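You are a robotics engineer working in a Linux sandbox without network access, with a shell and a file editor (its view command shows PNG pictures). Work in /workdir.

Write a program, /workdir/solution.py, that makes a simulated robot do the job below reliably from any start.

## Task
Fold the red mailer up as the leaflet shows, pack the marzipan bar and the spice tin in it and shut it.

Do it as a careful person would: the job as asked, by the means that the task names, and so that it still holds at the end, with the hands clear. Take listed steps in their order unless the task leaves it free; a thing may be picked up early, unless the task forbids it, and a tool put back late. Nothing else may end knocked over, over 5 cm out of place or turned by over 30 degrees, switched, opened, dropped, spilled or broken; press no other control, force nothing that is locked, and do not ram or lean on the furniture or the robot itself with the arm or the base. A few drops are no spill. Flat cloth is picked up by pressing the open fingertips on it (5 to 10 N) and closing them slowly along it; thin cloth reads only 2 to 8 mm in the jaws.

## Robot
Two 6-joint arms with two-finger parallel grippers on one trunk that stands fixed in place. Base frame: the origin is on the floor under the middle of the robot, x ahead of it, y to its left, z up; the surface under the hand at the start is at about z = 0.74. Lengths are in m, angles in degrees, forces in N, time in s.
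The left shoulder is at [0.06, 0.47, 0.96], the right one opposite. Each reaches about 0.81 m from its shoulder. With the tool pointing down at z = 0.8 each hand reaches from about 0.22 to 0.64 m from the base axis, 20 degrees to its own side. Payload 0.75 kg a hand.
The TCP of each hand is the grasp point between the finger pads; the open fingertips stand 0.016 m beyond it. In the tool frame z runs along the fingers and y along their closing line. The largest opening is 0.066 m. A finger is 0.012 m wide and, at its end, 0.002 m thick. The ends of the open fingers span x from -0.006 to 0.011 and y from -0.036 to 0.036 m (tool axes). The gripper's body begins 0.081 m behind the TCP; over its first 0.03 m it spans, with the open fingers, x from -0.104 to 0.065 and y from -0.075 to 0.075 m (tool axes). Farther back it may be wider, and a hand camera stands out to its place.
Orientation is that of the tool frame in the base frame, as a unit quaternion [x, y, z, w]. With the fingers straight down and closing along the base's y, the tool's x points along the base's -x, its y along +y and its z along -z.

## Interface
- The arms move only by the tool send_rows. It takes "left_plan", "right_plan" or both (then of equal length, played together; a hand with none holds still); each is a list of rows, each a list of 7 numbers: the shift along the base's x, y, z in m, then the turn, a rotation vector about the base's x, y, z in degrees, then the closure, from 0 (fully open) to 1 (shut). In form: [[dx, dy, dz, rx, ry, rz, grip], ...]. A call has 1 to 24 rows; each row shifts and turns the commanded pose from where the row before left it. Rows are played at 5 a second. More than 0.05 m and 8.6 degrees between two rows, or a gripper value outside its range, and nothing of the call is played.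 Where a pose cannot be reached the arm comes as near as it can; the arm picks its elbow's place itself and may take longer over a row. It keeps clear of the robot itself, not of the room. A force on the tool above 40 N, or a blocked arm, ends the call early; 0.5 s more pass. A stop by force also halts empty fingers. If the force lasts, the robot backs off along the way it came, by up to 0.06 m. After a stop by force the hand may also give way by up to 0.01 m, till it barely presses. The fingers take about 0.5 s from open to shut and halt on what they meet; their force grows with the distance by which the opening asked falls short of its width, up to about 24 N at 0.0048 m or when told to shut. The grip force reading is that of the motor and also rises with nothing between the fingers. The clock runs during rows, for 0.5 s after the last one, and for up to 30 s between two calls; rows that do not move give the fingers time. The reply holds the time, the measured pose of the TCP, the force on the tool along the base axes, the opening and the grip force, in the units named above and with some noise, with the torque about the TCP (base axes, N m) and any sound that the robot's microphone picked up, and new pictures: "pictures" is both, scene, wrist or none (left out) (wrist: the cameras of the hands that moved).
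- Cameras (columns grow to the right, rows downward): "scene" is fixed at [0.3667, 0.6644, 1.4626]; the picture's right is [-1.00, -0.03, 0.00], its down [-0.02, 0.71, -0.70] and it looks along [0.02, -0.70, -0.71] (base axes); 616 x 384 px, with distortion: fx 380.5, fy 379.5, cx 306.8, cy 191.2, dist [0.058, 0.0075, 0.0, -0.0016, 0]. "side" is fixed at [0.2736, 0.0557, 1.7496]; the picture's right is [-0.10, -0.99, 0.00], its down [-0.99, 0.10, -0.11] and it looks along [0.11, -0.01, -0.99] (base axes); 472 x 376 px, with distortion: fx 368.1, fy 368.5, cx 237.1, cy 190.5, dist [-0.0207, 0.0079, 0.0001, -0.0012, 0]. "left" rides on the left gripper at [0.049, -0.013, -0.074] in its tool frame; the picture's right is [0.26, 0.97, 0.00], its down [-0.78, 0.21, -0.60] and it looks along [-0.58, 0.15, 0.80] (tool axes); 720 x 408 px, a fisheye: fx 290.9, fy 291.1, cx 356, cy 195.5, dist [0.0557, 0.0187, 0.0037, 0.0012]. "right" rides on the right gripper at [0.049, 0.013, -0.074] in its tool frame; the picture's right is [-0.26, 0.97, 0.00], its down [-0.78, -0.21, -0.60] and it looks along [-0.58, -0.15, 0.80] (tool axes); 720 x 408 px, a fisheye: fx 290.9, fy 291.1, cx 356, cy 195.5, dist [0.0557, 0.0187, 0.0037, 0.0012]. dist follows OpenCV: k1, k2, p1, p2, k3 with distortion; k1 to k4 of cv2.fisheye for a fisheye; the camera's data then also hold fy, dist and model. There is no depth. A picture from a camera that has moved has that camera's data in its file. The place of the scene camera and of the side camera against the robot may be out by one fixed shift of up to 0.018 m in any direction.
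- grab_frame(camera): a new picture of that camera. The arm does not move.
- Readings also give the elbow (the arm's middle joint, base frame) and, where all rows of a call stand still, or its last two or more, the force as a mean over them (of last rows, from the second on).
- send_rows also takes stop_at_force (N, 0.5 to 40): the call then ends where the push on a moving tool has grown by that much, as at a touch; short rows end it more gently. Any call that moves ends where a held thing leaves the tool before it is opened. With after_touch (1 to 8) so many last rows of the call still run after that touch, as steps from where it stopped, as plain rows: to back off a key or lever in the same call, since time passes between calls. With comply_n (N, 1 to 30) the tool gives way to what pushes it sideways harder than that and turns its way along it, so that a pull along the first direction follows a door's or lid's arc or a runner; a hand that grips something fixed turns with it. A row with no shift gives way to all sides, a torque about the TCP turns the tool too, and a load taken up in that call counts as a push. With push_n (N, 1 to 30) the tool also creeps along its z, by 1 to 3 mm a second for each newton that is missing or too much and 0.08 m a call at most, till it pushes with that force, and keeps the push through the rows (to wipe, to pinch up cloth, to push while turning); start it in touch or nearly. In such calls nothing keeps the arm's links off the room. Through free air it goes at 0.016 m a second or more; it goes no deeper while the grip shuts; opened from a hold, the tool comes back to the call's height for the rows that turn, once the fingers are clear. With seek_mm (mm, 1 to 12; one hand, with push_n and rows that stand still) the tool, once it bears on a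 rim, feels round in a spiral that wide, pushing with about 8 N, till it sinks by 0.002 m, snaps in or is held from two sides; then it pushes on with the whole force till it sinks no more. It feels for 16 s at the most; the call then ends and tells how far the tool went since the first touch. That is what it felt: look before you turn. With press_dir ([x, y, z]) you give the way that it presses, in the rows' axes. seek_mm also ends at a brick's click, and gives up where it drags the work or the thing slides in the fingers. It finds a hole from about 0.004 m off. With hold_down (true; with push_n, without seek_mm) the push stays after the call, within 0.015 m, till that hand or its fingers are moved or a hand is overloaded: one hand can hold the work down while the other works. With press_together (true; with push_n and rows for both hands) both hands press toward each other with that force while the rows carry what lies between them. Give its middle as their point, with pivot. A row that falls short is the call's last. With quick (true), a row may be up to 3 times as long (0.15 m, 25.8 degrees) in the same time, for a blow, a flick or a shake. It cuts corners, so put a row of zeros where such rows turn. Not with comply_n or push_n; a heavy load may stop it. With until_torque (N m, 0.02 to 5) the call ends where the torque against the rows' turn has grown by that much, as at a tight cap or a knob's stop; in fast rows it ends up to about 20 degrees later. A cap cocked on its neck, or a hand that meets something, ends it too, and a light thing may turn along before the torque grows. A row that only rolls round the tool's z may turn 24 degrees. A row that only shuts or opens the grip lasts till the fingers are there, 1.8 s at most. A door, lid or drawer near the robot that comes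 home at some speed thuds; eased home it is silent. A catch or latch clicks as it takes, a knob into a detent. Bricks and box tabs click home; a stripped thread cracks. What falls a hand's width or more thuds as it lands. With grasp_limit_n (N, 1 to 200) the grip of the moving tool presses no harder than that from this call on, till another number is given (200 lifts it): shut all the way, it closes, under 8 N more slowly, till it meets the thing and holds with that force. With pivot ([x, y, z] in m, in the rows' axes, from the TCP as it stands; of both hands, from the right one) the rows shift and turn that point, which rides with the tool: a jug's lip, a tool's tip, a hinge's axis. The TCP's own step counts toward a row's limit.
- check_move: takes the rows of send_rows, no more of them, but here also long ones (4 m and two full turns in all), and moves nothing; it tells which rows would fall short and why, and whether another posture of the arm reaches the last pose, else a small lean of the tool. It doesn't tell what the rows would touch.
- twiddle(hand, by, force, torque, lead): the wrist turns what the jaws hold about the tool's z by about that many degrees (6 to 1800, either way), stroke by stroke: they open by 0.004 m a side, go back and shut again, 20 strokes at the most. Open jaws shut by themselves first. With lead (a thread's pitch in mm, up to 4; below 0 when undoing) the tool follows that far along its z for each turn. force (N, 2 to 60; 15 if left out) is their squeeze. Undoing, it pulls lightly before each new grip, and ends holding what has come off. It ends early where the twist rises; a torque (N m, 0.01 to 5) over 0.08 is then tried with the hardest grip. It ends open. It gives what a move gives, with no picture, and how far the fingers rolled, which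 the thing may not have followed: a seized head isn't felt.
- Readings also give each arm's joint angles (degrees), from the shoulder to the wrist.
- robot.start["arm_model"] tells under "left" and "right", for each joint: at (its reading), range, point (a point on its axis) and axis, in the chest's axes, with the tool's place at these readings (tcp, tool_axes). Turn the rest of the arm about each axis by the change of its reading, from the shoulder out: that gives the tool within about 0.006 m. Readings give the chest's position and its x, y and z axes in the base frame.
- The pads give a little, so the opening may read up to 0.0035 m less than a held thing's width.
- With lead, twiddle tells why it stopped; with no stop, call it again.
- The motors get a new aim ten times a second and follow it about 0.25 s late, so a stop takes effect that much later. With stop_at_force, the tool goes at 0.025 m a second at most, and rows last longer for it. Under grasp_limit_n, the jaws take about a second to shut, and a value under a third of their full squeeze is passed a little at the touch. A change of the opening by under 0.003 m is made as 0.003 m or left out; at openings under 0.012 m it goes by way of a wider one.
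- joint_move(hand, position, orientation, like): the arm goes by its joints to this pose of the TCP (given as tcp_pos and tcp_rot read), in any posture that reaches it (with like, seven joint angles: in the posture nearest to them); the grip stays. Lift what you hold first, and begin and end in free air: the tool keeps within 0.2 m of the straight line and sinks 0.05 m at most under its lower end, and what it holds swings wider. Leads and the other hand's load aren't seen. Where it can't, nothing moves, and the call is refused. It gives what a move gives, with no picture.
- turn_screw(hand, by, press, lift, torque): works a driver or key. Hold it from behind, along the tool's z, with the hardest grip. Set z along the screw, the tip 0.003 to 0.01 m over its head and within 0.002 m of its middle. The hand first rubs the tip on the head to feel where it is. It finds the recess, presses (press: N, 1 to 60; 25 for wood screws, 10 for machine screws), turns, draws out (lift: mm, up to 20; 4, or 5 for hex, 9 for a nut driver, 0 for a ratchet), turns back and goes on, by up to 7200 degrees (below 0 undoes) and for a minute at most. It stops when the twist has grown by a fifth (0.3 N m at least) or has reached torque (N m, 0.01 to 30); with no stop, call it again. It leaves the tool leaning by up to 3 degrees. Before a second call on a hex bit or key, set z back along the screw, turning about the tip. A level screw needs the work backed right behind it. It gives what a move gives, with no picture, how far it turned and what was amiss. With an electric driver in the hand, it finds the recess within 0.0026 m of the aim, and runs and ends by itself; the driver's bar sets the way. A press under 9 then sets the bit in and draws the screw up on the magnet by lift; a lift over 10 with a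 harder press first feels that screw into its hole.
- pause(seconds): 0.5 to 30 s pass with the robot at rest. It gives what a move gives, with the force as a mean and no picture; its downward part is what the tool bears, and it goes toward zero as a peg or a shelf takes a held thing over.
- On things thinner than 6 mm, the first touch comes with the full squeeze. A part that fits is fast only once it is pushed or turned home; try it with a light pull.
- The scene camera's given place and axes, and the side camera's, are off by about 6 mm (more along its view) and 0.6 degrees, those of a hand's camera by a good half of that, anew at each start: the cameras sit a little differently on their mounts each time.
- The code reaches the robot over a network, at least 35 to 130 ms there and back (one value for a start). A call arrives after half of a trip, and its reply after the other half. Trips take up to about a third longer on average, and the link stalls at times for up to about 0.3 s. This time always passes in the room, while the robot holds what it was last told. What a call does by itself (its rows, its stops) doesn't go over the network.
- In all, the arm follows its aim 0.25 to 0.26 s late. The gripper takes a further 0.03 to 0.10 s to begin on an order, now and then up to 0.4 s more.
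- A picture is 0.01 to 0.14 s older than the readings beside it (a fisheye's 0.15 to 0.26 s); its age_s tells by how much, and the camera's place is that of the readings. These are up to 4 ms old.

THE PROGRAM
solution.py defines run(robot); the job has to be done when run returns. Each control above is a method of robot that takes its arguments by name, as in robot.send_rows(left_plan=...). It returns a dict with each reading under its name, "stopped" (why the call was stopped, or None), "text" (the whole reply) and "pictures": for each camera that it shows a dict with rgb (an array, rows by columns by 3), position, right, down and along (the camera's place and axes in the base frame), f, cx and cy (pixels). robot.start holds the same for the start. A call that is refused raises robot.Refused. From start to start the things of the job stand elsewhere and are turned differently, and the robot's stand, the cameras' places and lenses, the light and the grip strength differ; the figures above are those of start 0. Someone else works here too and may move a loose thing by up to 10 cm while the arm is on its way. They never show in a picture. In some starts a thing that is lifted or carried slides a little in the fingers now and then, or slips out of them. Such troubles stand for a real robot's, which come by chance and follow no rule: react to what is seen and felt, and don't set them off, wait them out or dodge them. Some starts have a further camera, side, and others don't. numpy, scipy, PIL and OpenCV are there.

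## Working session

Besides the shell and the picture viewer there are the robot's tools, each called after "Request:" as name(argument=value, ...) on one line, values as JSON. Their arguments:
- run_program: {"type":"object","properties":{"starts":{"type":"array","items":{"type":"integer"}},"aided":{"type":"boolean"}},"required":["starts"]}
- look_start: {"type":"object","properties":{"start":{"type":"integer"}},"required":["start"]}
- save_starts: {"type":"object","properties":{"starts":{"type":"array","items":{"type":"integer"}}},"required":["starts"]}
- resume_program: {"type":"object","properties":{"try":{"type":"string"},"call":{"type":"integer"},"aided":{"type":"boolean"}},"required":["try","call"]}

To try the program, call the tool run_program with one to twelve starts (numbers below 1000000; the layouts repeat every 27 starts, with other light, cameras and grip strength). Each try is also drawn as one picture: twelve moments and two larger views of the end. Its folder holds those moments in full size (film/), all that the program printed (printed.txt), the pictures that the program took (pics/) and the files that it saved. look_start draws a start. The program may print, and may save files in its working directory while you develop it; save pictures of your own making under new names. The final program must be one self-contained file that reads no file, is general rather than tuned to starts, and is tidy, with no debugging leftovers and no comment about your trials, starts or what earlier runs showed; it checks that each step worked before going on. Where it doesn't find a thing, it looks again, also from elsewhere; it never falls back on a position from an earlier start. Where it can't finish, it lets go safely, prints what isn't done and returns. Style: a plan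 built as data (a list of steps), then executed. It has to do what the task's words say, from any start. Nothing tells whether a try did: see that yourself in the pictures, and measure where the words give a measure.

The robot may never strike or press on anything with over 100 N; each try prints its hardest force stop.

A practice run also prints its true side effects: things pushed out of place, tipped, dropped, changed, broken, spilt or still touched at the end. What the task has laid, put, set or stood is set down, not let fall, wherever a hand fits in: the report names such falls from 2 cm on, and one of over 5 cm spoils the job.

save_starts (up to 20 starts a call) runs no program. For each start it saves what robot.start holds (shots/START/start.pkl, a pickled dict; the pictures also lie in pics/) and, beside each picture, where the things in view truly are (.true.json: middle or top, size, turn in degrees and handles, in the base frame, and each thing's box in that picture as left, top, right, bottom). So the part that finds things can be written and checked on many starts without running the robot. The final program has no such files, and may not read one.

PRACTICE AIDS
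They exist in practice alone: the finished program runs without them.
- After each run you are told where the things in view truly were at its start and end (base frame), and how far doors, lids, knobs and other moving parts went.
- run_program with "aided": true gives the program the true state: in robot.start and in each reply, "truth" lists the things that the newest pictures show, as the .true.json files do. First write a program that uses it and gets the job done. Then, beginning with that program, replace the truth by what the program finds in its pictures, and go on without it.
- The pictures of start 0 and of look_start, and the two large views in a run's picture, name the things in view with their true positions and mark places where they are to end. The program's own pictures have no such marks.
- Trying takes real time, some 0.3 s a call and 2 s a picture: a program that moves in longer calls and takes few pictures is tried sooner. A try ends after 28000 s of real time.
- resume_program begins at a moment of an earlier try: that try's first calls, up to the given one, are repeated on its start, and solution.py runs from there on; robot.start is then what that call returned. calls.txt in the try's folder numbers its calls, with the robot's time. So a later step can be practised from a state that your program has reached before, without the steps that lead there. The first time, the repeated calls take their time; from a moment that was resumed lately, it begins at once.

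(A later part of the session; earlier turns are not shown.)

View /workdir/out/a.png

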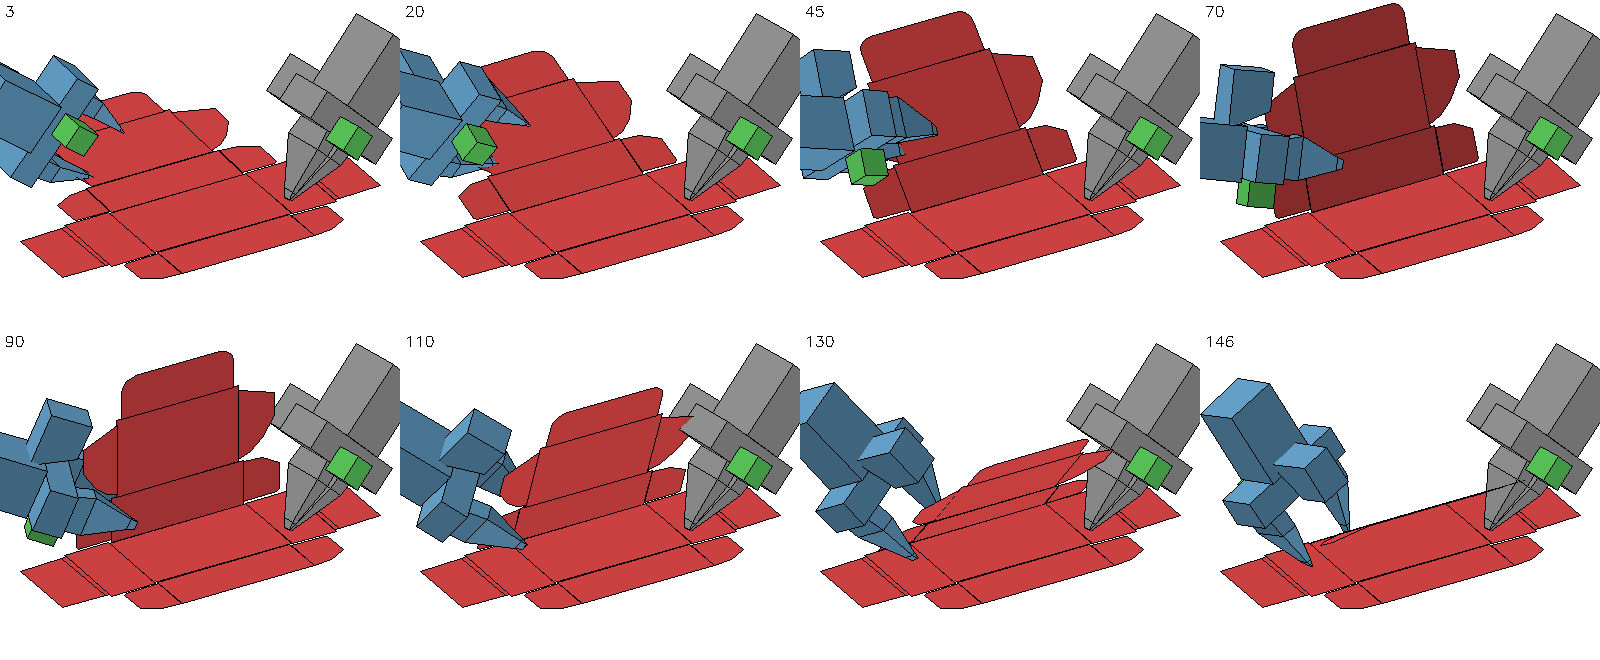

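```bash
cd /workdir && ls -la . src dev tools && wc -l src/* dev/* tools/*
```

```text
.:
total 84
drwxr-xr-x 11 agent agent  4096 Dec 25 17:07 .
drwxr-xr-x 22 root  root   4096 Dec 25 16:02 ..
drwxr-xr-x  2 agent agent  4096 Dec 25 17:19 __pycache__
drwxr-xr-x  2 agent agent  4096 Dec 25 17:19 dev
-rw-r--r--  1 agent agent     0 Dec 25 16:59 log.txt
drwxr-xr-x  2 agent agent  4096 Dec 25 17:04 out
drwxr-xr-x  2 agent agent  4096 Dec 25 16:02 pics
drwxr-xr-x 22 agent agent  4096 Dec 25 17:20 runs
drwxr-xr-x 29 agent agent  4096 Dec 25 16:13 shots
-rw-r--r--  1 agent agent 34231 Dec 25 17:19 solution.py
drwxr-xr-x  2 agent agent  4096 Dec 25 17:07 src
drwxr-xr-x  3 agent agent  4096 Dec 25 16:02 start0
drwxr-xr-x  2 agent agent  4096 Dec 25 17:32 tools

dev:
total 72
drwxr-xr-x  2 agent agent 4096 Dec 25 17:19 .
drwxr-xr-x 11 agent agent 4096 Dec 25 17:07 ..
-rw-r--r--  1 agent agent 3341 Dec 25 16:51 blank.py
-rw-r--r--  1 agent agent 1554 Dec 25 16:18 cam.py
-rw-r--r--  1 agent agent 3866 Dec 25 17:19 dbg.py
-rw-r--r--  1 agent agent  825 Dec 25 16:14 e1.py
-rw-r--r--  1 agent agent  736 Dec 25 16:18 e2.py
-rw-r--r--  1 agent agent  834 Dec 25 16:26 e3.py
-rw-r--r--  1 agent agent  436 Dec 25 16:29 e4.py
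-rw-r--r--  1 agent agent  820 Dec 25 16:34 e5.py
-rw-r--r--  1 agent agent 1591 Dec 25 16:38 e6.py
-rw-r--r--  1 agent agent 1248 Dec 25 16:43 e7.py
-rw-r--r--  1 agent agent 1823 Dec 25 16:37 kin.py
-rw-r--r--  1 agent agent 2995 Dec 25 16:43 lib0.py
-rw-r--r--  1 agent agent  437 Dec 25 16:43 state.py
-rw-r--r--  1 agent agent 1863 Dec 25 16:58 tips.py
-rw-r--r--  1 agent agent 2584 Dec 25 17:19 x1.py
-rw-r--r--  1 agent agent 1432 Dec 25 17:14 x2.py

src:
total 40
drwxr-xr-x  2 agent agent  4096 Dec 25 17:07 .
drwxr-xr-x 11 agent agent  4096 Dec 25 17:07 ..
-rw-r--r--  1 agent agent  4493 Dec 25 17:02 a_geom.py
-rw-r--r--  1 agent agent  3765 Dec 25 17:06 b_card.py
-rw-r--r--  1 agent agent 11786 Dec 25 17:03 c_track.py
-rw-r--r--  1 agent agent  7737 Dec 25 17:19 d_rig.py

tools:
total 44
drwxr-xr-x  2 agent agent 4096 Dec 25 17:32 .
drwxr-xr-x 11 agent agent 4096 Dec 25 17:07 ..
-rw-r--r--  1 agent agent 4578 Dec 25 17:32 check.py
-rw-r--r--  1 agent agent  181 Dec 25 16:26 common.py
-rw-r--r--  1 agent agent 1261 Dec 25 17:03 env.py
-rw-r--r--  1 agent agent  287 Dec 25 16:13 load.py
-rw-r--r--  1 agent agent   97 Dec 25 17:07 mk.sh
-rw-r--r--  1 agent agent  482 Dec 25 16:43 state.py
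-rw-r--r--  1 agent agent  349 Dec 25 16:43 tips.py
-rw-r--r--  1 agent agent  845 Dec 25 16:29 v.sh
  131 src/a_geom.py
   77 src/b_card.py
  225 src/c_track.py
  159 src/d_rig.py
   43 dev/blank.py
   30 dev/cam.py
   57 dev/dbg.py
   12 dev/e1.py
   15 dev/e2.py
   15 dev/e3.py
   10 dev/e4.py
   17 dev/e5.py
   29 dev/e6.py
   21 dev/e7.py
   34 dev/kin.py
   54 dev/lib0.py
    3 dev/state.py
   28 dev/tips.py
   31 dev/x1.py
   18 dev/x2.py
   58 tools/check.py
    4 tools/common.py
   20 tools/env.py
    8 tools/load.py
    1 tools/mk.sh
   10 tools/state.py
    7 tools/tips.py
   17 tools/v.sh
 1134 total
```

```bash
cd /workdir && cat src/a_geom.py src/b_card.py
```

```text
import cv2
import numpy as np
from scipy.ndimage import map_coordinates
from scipy.optimize import least_squares
from scipy.spatial.transform import Rotation

# Lengths are in mm and angles in degrees; a pose is a 4 x 4 matrix.
HANDS = ('left', 'right')
TABLE = 740.0
X, Y, Z = np.eye(3)
RAD = np.pi / 180


def sin(a):
    return np.sin(np.radians(a))


def cos(a):
    return np.cos(np.radians(a))


def unit(v):
    v = np.asarray(v, float)
    return v / (np.linalg.norm(v, axis=-1, keepdims=True) + 1e-12)


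def shift(v):
    pose = np.eye(4)
    pose[:3, 3] = v
    return pose


def spin(vector, about=(0, 0, 0)):
    """The turn by a rotation vector about a point."""
    pose = np.eye(4)
    pose[:3, :3] = cv2.Rodrigues(np.asarray(vector, float) * RAD)[0]
    pose[:3, 3] = about - pose[:3, :3] @ np.asarray(about, float)
    return pose


def rotation_vector(matrix):
    return Rotation.from_matrix(matrix[:3, :3]).as_rotvec(degrees=True)


def apply(pose, points):
    return np.asarray(points, float) @ pose[:3, :3].T + pose[:3, 3]


def inverse(pose):
    result = np.eye(4)
    result[:3, :3] = pose[:3, :3].T
    result[:3, 3] = -pose[:3, :3].T @ pose[:3, 3]
    return result


def blend(a, b, share):
    pose = spin(rotation_vector(b @ inverse(a)) * share) @ a
    pose[:3, 3] = a[:3, 3] + (b[:3, 3] - a[:3, 3]) * share
    return pose


# ---------------------------------------------------------------- arms

SHOULDER = {'left': np.array([60.0, 470, 960]), 'right': np.array([60.0, -470, 960])}
UPPER_ARM, FOREARM, WRIST = 305.9, 300.0, 199.7


def forward(hand, q, longer=(0, 0)):
    """The tool's pose at joint angles q, the joints' axes and points on them."""
    waist = spin(Z * q[0])
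    upper = waist @ spin(Y * (q[1] - 90))
    fore = upper @ spin(Y * q[2])
    rolled = fore @ spin(X * q[3])
    bent = rolled @ spin(Y * q[4])
    elbow = SHOULDER[hand] + upper[:3, 0] * (UPPER_ARM + longer[0])
    wrist = elbow + fore[:3, 0] * (FOREARM + longer[1])
    pose = bent @ spin(X * q[5]) @ spin(Y * 90)
    pose[:3, 3] = wrist + bent[:3, 0] * WRIST
    axes = np.array([Z, waist[:3, 1], waist[:3, 1], fore[:3, 0], rolled[:3, 1], bent[:3, 0]])
    return pose, axes, np.array([SHOULDER[hand], SHOULDER[hand], elbow, wrist, wrist, wrist])


def backward(hand, pose, longer=(0, 0)):
    """The joint angles that put the tool at this pose."""
    a, b = UPPER_ARM + longer[0], FOREARM + longer[1]
    w = pose[:3, 3] - WRIST * pose[:3, 2] - SHOULDER[hand]
    d = min(np.linalg.norm(w), a + b - 0.1)
    waist = np.arctan2(w[1], w[0]) / RAD
    rise = (np.arctan2(w[2], np.hypot(w[0], w[1])) + np.arccos((a * a + d * d - b * b) / (2 * a * d))) / RAD
    elbow = 180 - np.arccos((a * a + b * b - d * d) / (2 * a * b)) / RAD
    local = inverse(spin(Z * waist) @ spin(Y * (elbow - rise))) @ pose
    bend = np.arccos(np.clip(local[0, 2], -1, 1)) / RAD
    roll = np.arctan2(local[1, 2], -local[2, 2]) / RAD
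    local = inverse(spin(X * roll) @ spin(Y * bend)) @ local
    return np.array([waist, 90 - rise, elbow, roll, bend, np.arctan2(local[2, 1], local[1, 1]) / RAD])


def read_pose(reply, hand):
    pose = shift(np.array(reply[hand + '_tcp_pos']) * 1000)
    pose[:3, :3] = Rotation.from_quat(reply[hand + '_tcp_rot']).as_matrix()
    return pose


# ---------------------------------------------------------------- cameras

def camera_pose(picture):
    pose = shift(np.array(picture['position']) * 1000)
    pose[:3, :3] = Rotation.from_matrix(np.c_[picture['right'], picture['down'], picture['along']]).as_matrix()
    return pose


def to_pixels(picture, points):
    """Where points, given in a fisheye camera's own axes, lie in its picture."""
    k = picture['dist']
    r = np.hypot(points[..., 0], points[..., 1]) + 1e-9
    t = np.arctan2(r, points[..., 2])
    s = t * (1 + t**2 * (k[0] + t**2 * (k[1] + t**2 * (k[2] + t**2 * k[3])))) / r
    return points[..., :2] * s[..., None] * [picture['f'], picture['fy']] + [picture['cx'], picture['cy']]


def to_rays(picture, pixels):
    k = picture['dist']
    p = (np.asarray(pixels, float) - [picture['cx'], picture['cy']]) / [picture['f'], picture['fy']]
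    t = r = np.linalg.norm(p, axis=-1, keepdims=True) + 1e-9
    for _ in range(10):
        t = r / (1 + t**2 * (k[0] + t**2 * (k[1] + t**2 * (k[2] + t**2 * k[3]))))
    return np.concatenate([p / r * np.sin(t), np.cos(t)], -1)


def sample(image, pixels):
    return map_coordinates(image, [pixels[..., 1], pixels[..., 0]], order=1, mode='nearest')


# ---------------------------------------------------------------- the mailer's blank
# Its own axes: x from the floor's middle toward the lid, y to the left, z up from the table.

CARD = 2.8


def mirrored(half):
    return half + [(x, -y) for x, y in half[::-1]]


def describe_blank():
    """For each panel: its parent, its crease (a point, and the axis it folds up about) and its outline."""
    panels = {
        'floor': (None, None, None, mirrored([(-56.5, 98.3), (56.5, 98.3)])),
        'front': ('floor', (-56.5, 0), Y, mirrored([(-119.1, 94.5), (-56.5, 94.5)])),
        'back': ('floor', (56.5, 0), -Y, mirrored([(56.5, 94.5), (119.7, 94.5)])),
        'lid': ('back', (119.7, 0), -Y, mirrored([(119.7, 87.5), (229, 87.5)])),
        'tuck': ('lid', (229, 0), -Y,
                 mirrored([(229, 80), (268, 80), (275.3, 78.3), (281.2, 73.5), (284.6, 67), (285.6, 60)])),
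    }
    ear = [(61, 95), (117.7, 95), (115.8, 121.2), (102.4, 145.6), (64.5, 145.6), (61, 142)]
    wing = [(122.7, 87), (129.8, 103.9), (144.8, 121.5), (171, 139.2), (204.7, 139.2), (222.5, 87)]
    for side, s in zip(HANDS, (1, -1)):
        for name, parent, crease, outline in (
                ('front ear', 'front', 95, [(-x, y) for x, y in ear]),
                ('back ear', 'back', 95, ear),
                ('outer', 'floor', 98.3, [(-58.2, 98.3), (58.2, 98.3), (58.2, 161.3), (-58.2, 161.3)]),
                ('top', side + ' outer', 161.3, [(-54.2, 161.3), (54.2, 161.3), (54, 168), (-54, 168)]),
                ('inner', side + ' top', 168, [(-54, 168), (54, 168), (51.1, 228.1), (-51.1, 228.1)]),
                ('wing', 'lid', 87, wing)):
            panels[f'{side} {name}'] = (parent, (0, s * crease), s * X, [(x, s * y) for x, y in outline])
    return panels


class Panel:
    def __init__(self, name, parent, crease, axis, outline):
        self.name, self.parent, self.axis = name, parent, axis
        self.crease = crease and np.array([*crease, CARD / 2])
        corners = np.array(outline, float)
        sides = np.roll(corners, -1, 0) - corners
        normals = unit(sides[:, ::-1] * [1, -1])
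        normals *= np.sign(((corners - corners.mean(0)) * normals).sum(1))[:, None]
        self.corners = corners
        self.normals = np.vstack([np.c_[normals, 0 * normals[:, 0]], Z, -Z])
        self.limits = np.r_[(corners * normals).sum(1), CARD, 0]
        rim = []
        for corner, side, normal in zip(corners, sides, self.normals):
            count = int(np.linalg.norm(side) / 4)
            rim += [[*(corner + side * (i + 0.5) / count), 0, *normal] for i in range(count)]
        rim = np.array(rim)
        plain = {'front': (rim[:, 0] > -100) | (abs(rim[:, 1]) > 12)}.get(name, rim[:, 0] < np.inf)
        if name.endswith('inner'):
            plain = (abs(rim[:, 1]) < 228) | (abs(abs(rim[:, 0]) - 30) > 12)
        self.rim, self.outward = rim[plain, :3], rim[plain, 3:]

    def entry(self, origin, rays):
        """How far along each ray it enters the panel, or infinity; all in the flat blank's axes."""
        rate = rays @ self.normals.T
        reach = (self.limits - self.normals @ origin) / np.where(abs(rate) < 1e-9, 1e-9, rate)
        enters = np.where(rate < -1e-9, reach, 0).max(1)
        leaves = np.where(rate < -1e-9, np.inf, reach).min(1)
        return np.where(enters < leaves, enters, np.inf)


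PANELS = {name: Panel(name, *data) for name, data in describe_blank().items()}
CREASES = list(PANELS)[1:]


def fold_up(angles):
    """The pose of each panel, in the mailer's axes, at these crease angles."""
    poses = {'floor': np.eye(4)}
    for name in CREASES:
        panel = PANELS[name]
        poses[name] = poses[panel.parent] @ spin(panel.axis * angles.get(name, 0), panel.crease)
    return poses
```

```bash
cd /workdir && cat src/c_track.py src/d_rig.py
```

```text
# ---------------------------------------------------------------- seeing

FINGER_END = np.array([[10.62, 8.85, 4], [9.27, 0.08, 16], [-1.12, 0, 16], [-5.3, 1.11, 4]])
TIP = np.array([4.0, 0, 16])


class View:
    """A hand camera's picture, with the arm's joint readings and a coarse sorting of its colours."""

    def __init__(self, hand, picture, q, opening):
        self.hand, self.picture, self.q, self.opening = hand, picture, q, opening
        rgb = cv2.GaussianBlur(picture['rgb'].astype(np.float32), (0, 0), 0.8)
        r, g, b = rgb.transpose(2, 0, 1)
        total = r + g + b + 30
        self.rgb, self.warmth = rgb, r - (g + b) / 2
        self.red = ((r - np.maximum(g, b)) / total > 0.13).astype(np.float32)
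        self.table = (((b - r) / total > 0.04) & (total > 110)).astype(np.float32)

    def inside(self, pixels):
        height, width = self.red.shape
        off_centre = np.linalg.norm(pixels - [self.picture['cx'], self.picture['cy']], axis=-1)
        return (off_centre < 340) & (pixels > 4).all(-1) & (pixels < [width - 5, height - 5]).all(-1)


def find_mount(view, mount):
    """How the camera sits shifted on its mount, from the outline of the open fingertips; and how well that fits."""
    points, ahead, finger = [], [], []
    for side in (-1, 1):
        corners = (FINGER_END + Y * view.opening / 2) * [1, side, 1]
        for a, b in zip(corners[:-1], corners[1:]):
            for share in np.linspace(0.12, 0.88, 9):
                points.append(a + share * (b - a))
                ahead.append(a + (share + 0.01) * (b - a))
                finger.append(side)
    points, ahead, finger = np.array(points), np.array(ahead), np.array(finger)

    def pixels(move, where=points):
        return to_pixels(view.picture, apply(inverse(mount), where - move))

    start = pixels(0)
    normals = unit((pixels(0, ahead) - start)[:, ::-1] * [1, -1])
    for side in (-1, 1):
        own = finger == side
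        normals[own] *= np.sign(((start[own] - start[own].mean(0)) * normals[own]).sum())
    light = np.log(view.rgb.max(2) + 10)
    steps = np.arange(-12, 12.1, 0.8)
    moves = np.stack(np.meshgrid(steps, steps, steps[::2]), -1).reshape(-1, 3) @ mount[:3, :3].T
    tried = start[::2] + np.einsum('jpi,tj->tpi', np.array([pixels(e) - start for e in np.eye(3)])[:, ::2], moves)
    contrast = sample(light, tried + 2.5 * normals[::2]) - sample(light, tried - 2.5 * normals[::2])
    move = moves[np.clip(contrast, -0.1, 0.35).mean(1).argmax()]
    for reach in (4, 2.5):
        along = np.linspace(-reach, reach, 17)
        start = pixels(move)
        rise = np.diff(np.exp(sample(light, start[:, None] + along[:, None] * normals[:, None])), axis=1)
        weight = np.clip(rise, 0, None)**3 + 1e-9
        seen = start + normals * (weight @ (along[1:] + along[:-1]) / 2 / weight.sum(1))[:, None]
        fit = least_squares(lambda m: ((pixels(m) - seen) * normals).sum(1), move, loss='cauchy', f_scale=0.5)
        move = fit.x
    return move, (abs(fit.fun) < 0.7).mean()


def twists(axes, points):
    """Per degree, the twists of turns about these axes through these points."""
    return np.c_[axes, np.cross(points, axes)] * RAD


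def slides(directions):
    return np.c_[0 * directions, directions]


class Estimate:
    """What is known of the arms' true geometry, the mailer's place and its creases, with the uncertainty of it."""

    # Per arm: joint offsets, the base's shift and tilt, link lengths, the camera's turn and shift, its lens, edge bias.
    ARM = np.r_[[1.4] * 6, [3.0] * 3, [0.7] * 3, [2.0] * 2, [0.35] * 3, [0.4] * 3, 0.7, 0.5]
    BOX = 2 * len(ARM)
    FOLD = BOX + 6

    def __init__(self, mounts):
        self.mounts = mounts
        self.mean = np.zeros(self.FOLD + len(CREASES))
        self.mean[self.BOX + 2] = TABLE
        self.cov = np.diag(np.r_[self.ARM, self.ARM, 15, 15, 0.05, 0.02, 0.02, 5, [0.1] * len(CREASES)]**2)

    def arm(self, hand):
        start = HANDS.index(hand) * len(self.ARM)
        return slice(start, start + len(self.ARM))

    def stand(self, hand):
        own = self.mean[self.arm(hand)]
        return shift(own[6:9]) @ spin(own[9:12], SHOULDER[hand])

    def tool(self, hand, q):
        """Where the tool truly is at these joint readings."""
        own = self.mean[self.arm(hand)]
        return self.stand(hand) @ forward(hand, q + own[:6], own[12:14])[0]

    def joints(self, hand, pose):
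        """The joint readings at which the tool truly is at this pose."""
        own = self.mean[self.arm(hand)]
        return backward(hand, inverse(self.stand(hand)) @ pose, own[12:14]) - own[:6]

    def camera(self, view):
        own = self.mean[self.arm(view.hand)]
        return self.tool(view.hand, view.q) @ shift(own[17:20]) @ spin(own[14:17], TIP) @ self.mounts[view.hand]

    @property
    def box(self):
        place = self.mean[self.BOX:self.FOLD]
        return shift(place[:3]) @ spin([*place[3:5], 0]) @ spin(Z * place[5])

    @property
    def angles(self):
        return dict(zip(CREASES, self.mean[self.FOLD:]))

    def forget(self, index, spread, value=None):
        self.cov[index, :] = self.cov[:, index] = 0
        self.cov[index, index] = spread**2
        if value is not None:
            self.mean[index] = value

    def expect(self, crease, angle, spread):
        self.forget(self.FOLD + CREASES.index(crease), spread, angle)

    def loosen(self, distance, turn):
        """The mailer may have slid by about this much."""
        for index, spread in ((0, distance), (1, distance), (5, turn)):
            self.cov[self.BOX + index, self.BOX + index] += spread**2

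    def camera_twists(self, view):
        own, stand = self.mean[self.arm(view.hand)], self.stand(view.hand)
        pose, axes, points = forward(view.hand, view.q + own[:6], own[12:14])
        pose, axes, points = stand @ pose, axes @ stand[:3, :3].T, apply(stand, points)
        return np.vstack([twists(axes, points), slides(np.eye(3)), twists(np.eye(3), points[0]),
                          slides(unit(np.diff(points[1:4], axis=0))),
                          twists(pose[:3, :3].T, apply(pose, TIP)), slides(pose[:3, :3].T)])

    def outline(self, view, eye):
        """The points of the mailer's edges that stand against the background, with their normals in the picture."""
        poses = {name: self.box @ pose for name, pose in fold_up(self.angles).items()}
        points, along, outward, owner = [], [], [], []
        for name, panel in PANELS.items():
            for height, face in ((0, -Z), (CARD, Z)):
                points.append(apply(poses[name], panel.rim + Z * height))
                along.append(np.cross(panel.outward, Z) @ poses[name][:3, :3].T)
                outward.append((panel.outward + face) @ poses[name][:3, :3].T)
                owner += [name] * len(panel.rim)
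        points, along, outward, owner = np.vstack(points), np.vstack(along), np.vstack(outward), np.array(owner)
        pixels = self.pixels(view, eye, points)
        normals = unit((self.pixels(view, eye, points + along) - pixels)[:, ::-1] * [1, -1])
        normals *= np.sign(((self.pixels(view, eye, points + outward) - pixels) * normals).sum(1))[:, None]
        keep = np.flatnonzero(view.inside(pixels))
        centre, scale = self.lens(view)
        for beyond in (0.3, 3, 6):
            rays = to_rays(view.picture, (pixels + beyond * normals - centre)[keep] / scale + centre) @ eye[:3, :3].T
            free = np.ones(len(keep), bool)
            for name, panel in PANELS.items():
                back = inverse(poses[name])
                free &= np.isinf(panel.entry(apply(back, eye[:3, 3]), rays @ back[:3, :3].T))
            keep = keep[free]
        return points[keep], pixels[keep], normals[keep], owner[keep], poses

    def lens(self, view):
        return np.array([view.picture['cx'], view.picture['cy']]), 1 + self.mean[self.arm(view.hand)][20] / 100

    def pixels(self, view, eye, points):
        centre, scale = self.lens(view)
        return (to_pixels(view.picture, apply(inverse(eye), points)) - centre) * scale + centre

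    def compare(self, view, eye, reach):
        """How far the seen outline lies from the expected one, and how that changes with the estimate and the eye."""
        points, pixels, normals, owner, poses = self.outline(view, eye)
        steps = np.arange(-reach - 4, reach + 4.1)
        line = pixels[:, None] + steps[:, None] * normals[:, None]
        red, table = sample(view.red, line) > 0.5, (sample(view.table, line) > 0.5) & view.inside(line)
        border = red[:, 1:-7] & red[:, 3:-5] & ~red[:, 4:-4] & table[:, 7:-1] & table[:, 8:]
        best = np.where(border, abs(steps[4:-4] - 0.5), np.inf).argmin(1)
        found = border.any(1)
        near = steps[4:-4][best, None] - 0.5 + np.linspace(-3, 3, 13)
        drop = -np.diff(sample(view.warmth, pixels[:, None] + near[..., None] * normals[:, None]), axis=1)
        weight = np.clip(drop, 0, None)**2 + 1e-6
        gap = (weight * (near[:, 1:] + near[:, :-1]) / 2).sum(1) / weight.sum(1)
        points, pixels, normals, owner, gap = (a[found] for a in (points, pixels, normals, owner, gap))
        slope = np.stack([((self.pixels(view, eye, points + e * 0.1) - pixels) * normals).sum(1) * 10
                          for e in np.eye(3)], 1)
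        wrench = np.c_[np.cross(points, slope), slope]
        rates = np.zeros((len(points), len(self.mean)))
        rates[:, self.arm(view.hand)] = np.c_[-wrench @ self.camera_twists(view).T,
                                              ((pixels - self.lens(view)[0]) * normals).sum(1) / 100, gap * 0 + 1]
        rates[:, self.BOX:self.FOLD] = wrench @ np.vstack([slides(np.eye(3)), twists(np.eye(3), self.box[:3, 3])]).T
        for name in set(owner):
            crease = name
            while crease != 'floor':
                panel, pose = PANELS[crease], poses[crease]
                twist = twists(pose[None, :3, :3] @ panel.axis, apply(pose, panel.crease))[0]
                rates[owner == name, self.FOLD + CREASES.index(crease)] = wrench[owner == name] @ twist
                crease = panel.parent
        wobble = -wrench @ np.vstack([slides(np.eye(3)), twists(np.eye(3), eye[:3, 3])]).T
        return gap - self.mean[self.arm(view.hand)][21], rates, wobble, pixels, normals, owner

    def update(self, views, reaches=(30, 20, 12, 8, 5, 4, 3), wobble=(0.3, 0.12)):
        """Fits the estimate to these pictures; returns the outline points that each bears out."""
        size = len(self.mean)
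        prior = np.r_[self.mean, np.zeros(6 * len(views))]
        state = prior.copy()
        certainty = np.diag(np.r_[np.zeros(size), np.tile(np.repeat(wobble, 3), len(views))**-2.0])
        certainty[:size, :size] = np.linalg.inv(self.cov)
        for reach in reaches:
            normal, pull, borne = certainty.copy(), certainty @ (prior - state), []
            for i, view in enumerate(views):
                own, eye = np.r_[size + 6 * i:size + 6 * i + 6], self.camera(view)
                eye = shift(state[own[:3]]) @ spin(state[own[3:]], eye[:3, 3]) @ eye
                gap, rates, wobbles, pixels, normals, owner = self.compare(view, eye, reach)
                rates, columns = np.c_[rates, wobbles], np.r_[:size, own]
                weight = 1 / (1 + (gap / (reach / 3))**2)**2 / (1.5 + reach / 3)**2
                normal[np.ix_(columns, columns)] += rates.T @ (rates * weight[:, None])
                pull[columns] += rates.T @ (gap * weight)
                borne.append((pixels, normals, gap, owner))
            state += np.linalg.solve(normal, pull)
            self.mean = state[:size].copy()
        self.cov = np.linalg.inv(normal)[:size, :size]
        self.wobbles = state[size:].reshape(-1, 6)
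        return borne


# ---------------------------------------------------------------- moving

FULL_OPENING = 66.0
STIFFNESS = np.array([1.3, 4.3, 3.8, 1.1, 1.0, 0.15])  # N m a degree
MIRROR = np.diag([1.0, -1, 1, 1])


class Trouble(Exception):
    """A step cannot go on as planned."""


class Aim:
    """A true pose of the tool, with the opening of its fingers and the force that it is to put on what it touches."""

    def __init__(self, pose, opening, force=(0, 0, 0)):
        self.pose, self.opening, self.force = pose, opening, np.array(force, float)


def heading(azimuth, dip):
    return np.array([cos(dip) * cos(azimuth), cos(dip) * sin(azimuth), -sin(dip)])


def tool_at(point, along, camera_side=-X, part=TIP):
    """The tool's pose with this part of it at a point, its fingers along one direction and its camera toward another."""
    along = unit(along)
    across = unit(np.cross(along, camera_side))
    pose = np.eye(4)
    pose[:3, :3] = np.c_[np.cross(across, along), across, along]
    pose[:3, 3] = point - pose[:3, :3] @ part
    return pose


def friction_band(hand, q):
    """For waist, shoulder and elbow: by how much each sags under the arm's weight, and trails a moving command."""
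    pose, axes, points = forward(hand, q)
    reach = np.linalg.norm((np.vstack([points[2:4], apply(pose, -110 * Z)]) - points[0])[:, :2], axis=1) / 100
    shoulder, elbow = reach @ [0.86, 0.36, 0.88], reach @ [-1.24, 0.36, 0.88]
    return np.array([0, 0.01 * shoulder, 0.21 * elbow]), np.array([0.13, 0.22 + 0.08 * shoulder, 0.44])


def tip_rates(hand, q):
    """How the fingertips move for a degree of each joint."""
    pose, axes, points = forward(hand, q)
    return np.cross(axes, apply(pose, TIP) - points).T * RAD


class Rig:
    """Moves the arms along true poses, making up for the joints' friction and give."""

    def __init__(self, robot):
        self.robot, self.estimate = robot, None
        self.bias = {hand: np.zeros(3) for hand in HANDS}
        self.sent, self.trend, self.goal, self.force = {}, {}, {}, {}
        self.take(robot.start)
        self.opening = dict(self.width)
        self.start_anew(HANDS)

    def take(self, reply):
        self.reply = reply
        self.q = {hand: backward(hand, read_pose(reply, hand)) for hand in HANDS}
        self.width = {hand: reply[hand + '_gripper_width'] * 1000 for hand in HANDS}

    def start_anew(self, hands):
        """Takes the present place of these hands as the commanded one."""
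        for hand in hands:
            self.sent[hand], self.goal[hand] = read_pose(self.reply, hand), self.q[hand]
            self.trend[hand], self.force[hand] = np.zeros(3), np.zeros(3)

    def tool(self, hand):
        return self.estimate.tool(hand, self.q[hand])

    def aimed(self, hand):
        return Aim(self.estimate.tool(hand, self.goal[hand]), self.opening[hand], self.force[hand])

    def miss(self, hand):
        """How far the fingertips are from their aim."""
        return apply(self.tool(hand), TIP) - apply(self.aimed(hand).pose, TIP)

    def joint_miss(self, hand):
        return np.linalg.solve(tip_rates(hand, self.goal[hand])[:, :3], self.miss(hand))

    def rows(self, hand, stations):
        """Rows that lead the joints through these stations, each with readings, opening and force."""
        rows, place = [], self.goal[hand][:3] + self.joint_miss(hand)
        for q, opening, force in stations:
            moving = abs(q[:3] - place) > 0.04
            self.trend[hand][moving] = np.sign(q[:3] - place)[moving]
            place[moving] = q[:3][moving]
            sag, trail = friction_band(hand, q)
            command = q + force @ tip_rates(hand, q) / RAD / 1000 / STIFFNESS
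            command[:3] += self.trend[hand] * trail - sag + self.bias[hand]
            pose = forward(hand, command)[0]
            rows.append([*(pose[:3, 3] - self.sent[hand][:3, 3]) / 1000,
                         *rotation_vector(pose @ inverse(self.sent[hand])), 1 - opening / FULL_OPENING])
            self.sent[hand], self.goal[hand], self.opening[hand], self.force[hand] = pose, q, opening, force
        return np.array(rows)

    def send(self, stations, **options):
        count = max(map(len, stations.values()))
        rows = {hand: self.rows(hand, own + own[-1:] * (count - len(own))) for hand, own in stations.items()}
        parts = np.ceil(np.max([np.linalg.norm(own[:, span], axis=1) / most + 1e-9 for own in rows.values()
                                for span, most in ((slice(3), 0.048), (slice(3, 6), 8.3))], 0)).astype(int)
        for own in rows.values():
            own[:, :6] /= parts[:, None]
            own[:, 6] = np.clip(own[:, 6], 0, 1)
        rows = {hand: np.repeat(own, parts, 0).tolist() for hand, own in rows.items()}
        for first in range(0, parts.sum(), 24):
            plans = {hand + '_plan': own[first:first + 24] for hand, own in rows.items()}
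            self.take(self.robot.send_rows(**plans, **options))
            if self.reply['stopped']:
                self.start_anew(HANDS)
                raise Trouble(f"a move was stopped ({self.reply['stopped']})")

    def follow(self, paths, pace=6.0, **options):
        """Leads each hand's fingertips straight from aim to aim, by so many mm a row."""
        count = max(map(len, paths.values()))
        paths = {hand: [self.aimed(hand), *own, *own[-1:] * (count - len(own))] for hand, own in paths.items()}
        stations = {hand: [] for hand in paths}
        for leg in range(count):
            ends = {hand: [aim.pose @ shift(TIP) for aim in own[leg:leg + 2]] for hand, own in paths.items()}
            steps = max(max(np.linalg.norm((b - a)[:3, 3]) / pace, np.linalg.norm(rotation_vector(b @ inverse(a)))
                            / min(pace, 6)) for a, b in ends.values())
            for share in np.linspace(0, 1, int(steps) + 2)[1:]:
                for hand, own in paths.items():
                    a, b = own[leg:leg + 2]
                    stations[hand].append((self.estimate.joints(hand, blend(*ends[hand], share) @ shift(-TIP)),
                                           a.opening + (b.opening - a.opening) * share,
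                                           a.force + (b.force - a.force) * share))
        self.send(stations, **options)

    def swing(self, aims):
        """Takes each hand to its aim by its joints, through free air."""
        goals = {hand: self.estimate.joints(hand, aim.pose) for hand, aim in aims.items()}
        steps = max((abs(goals[hand] - self.q[hand]) / [3.5, 3.5, 4.5, 9, 7, 10]).max() for hand in aims)
        shares = np.linspace(0, 1, int(steps) + 3)[1:]
        shares = (shares + (1 - cos(shares * 180)) / 2) / 2
        self.send({hand: [(self.q[hand] + (goals[hand] - self.q[hand]) * share, aim.opening, np.zeros(3))
                          for share in shares] for hand, aim in aims.items()})
        self.learn(aims, 0.3)

    def learn(self, hands, gain):
        """Corrects the later commands by what these free hands have missed their aims by."""
        for hand in hands:
            self.bias[hand] = np.clip(self.bias[hand] - gain * self.joint_miss(hand), -0.8, 0.8)

    def settle(self, hands, within=1.0):
        """Corrects free hands till their fingertips are where they were aimed."""
        for _ in range(3):
            off = [hand for hand in hands if np.linalg.norm(self.miss(hand)) > within]
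            if not off:
                return
            self.learn(off, 0.7)
            self.send({hand: [(self.goal[hand], self.opening[hand], np.zeros(3))] * 2 for hand in off})

    def look(self, hand):
        picture = self.robot.grab_frame(camera=hand)['pictures'][hand]
        return View(hand, picture, self.q[hand], self.width[hand])
```

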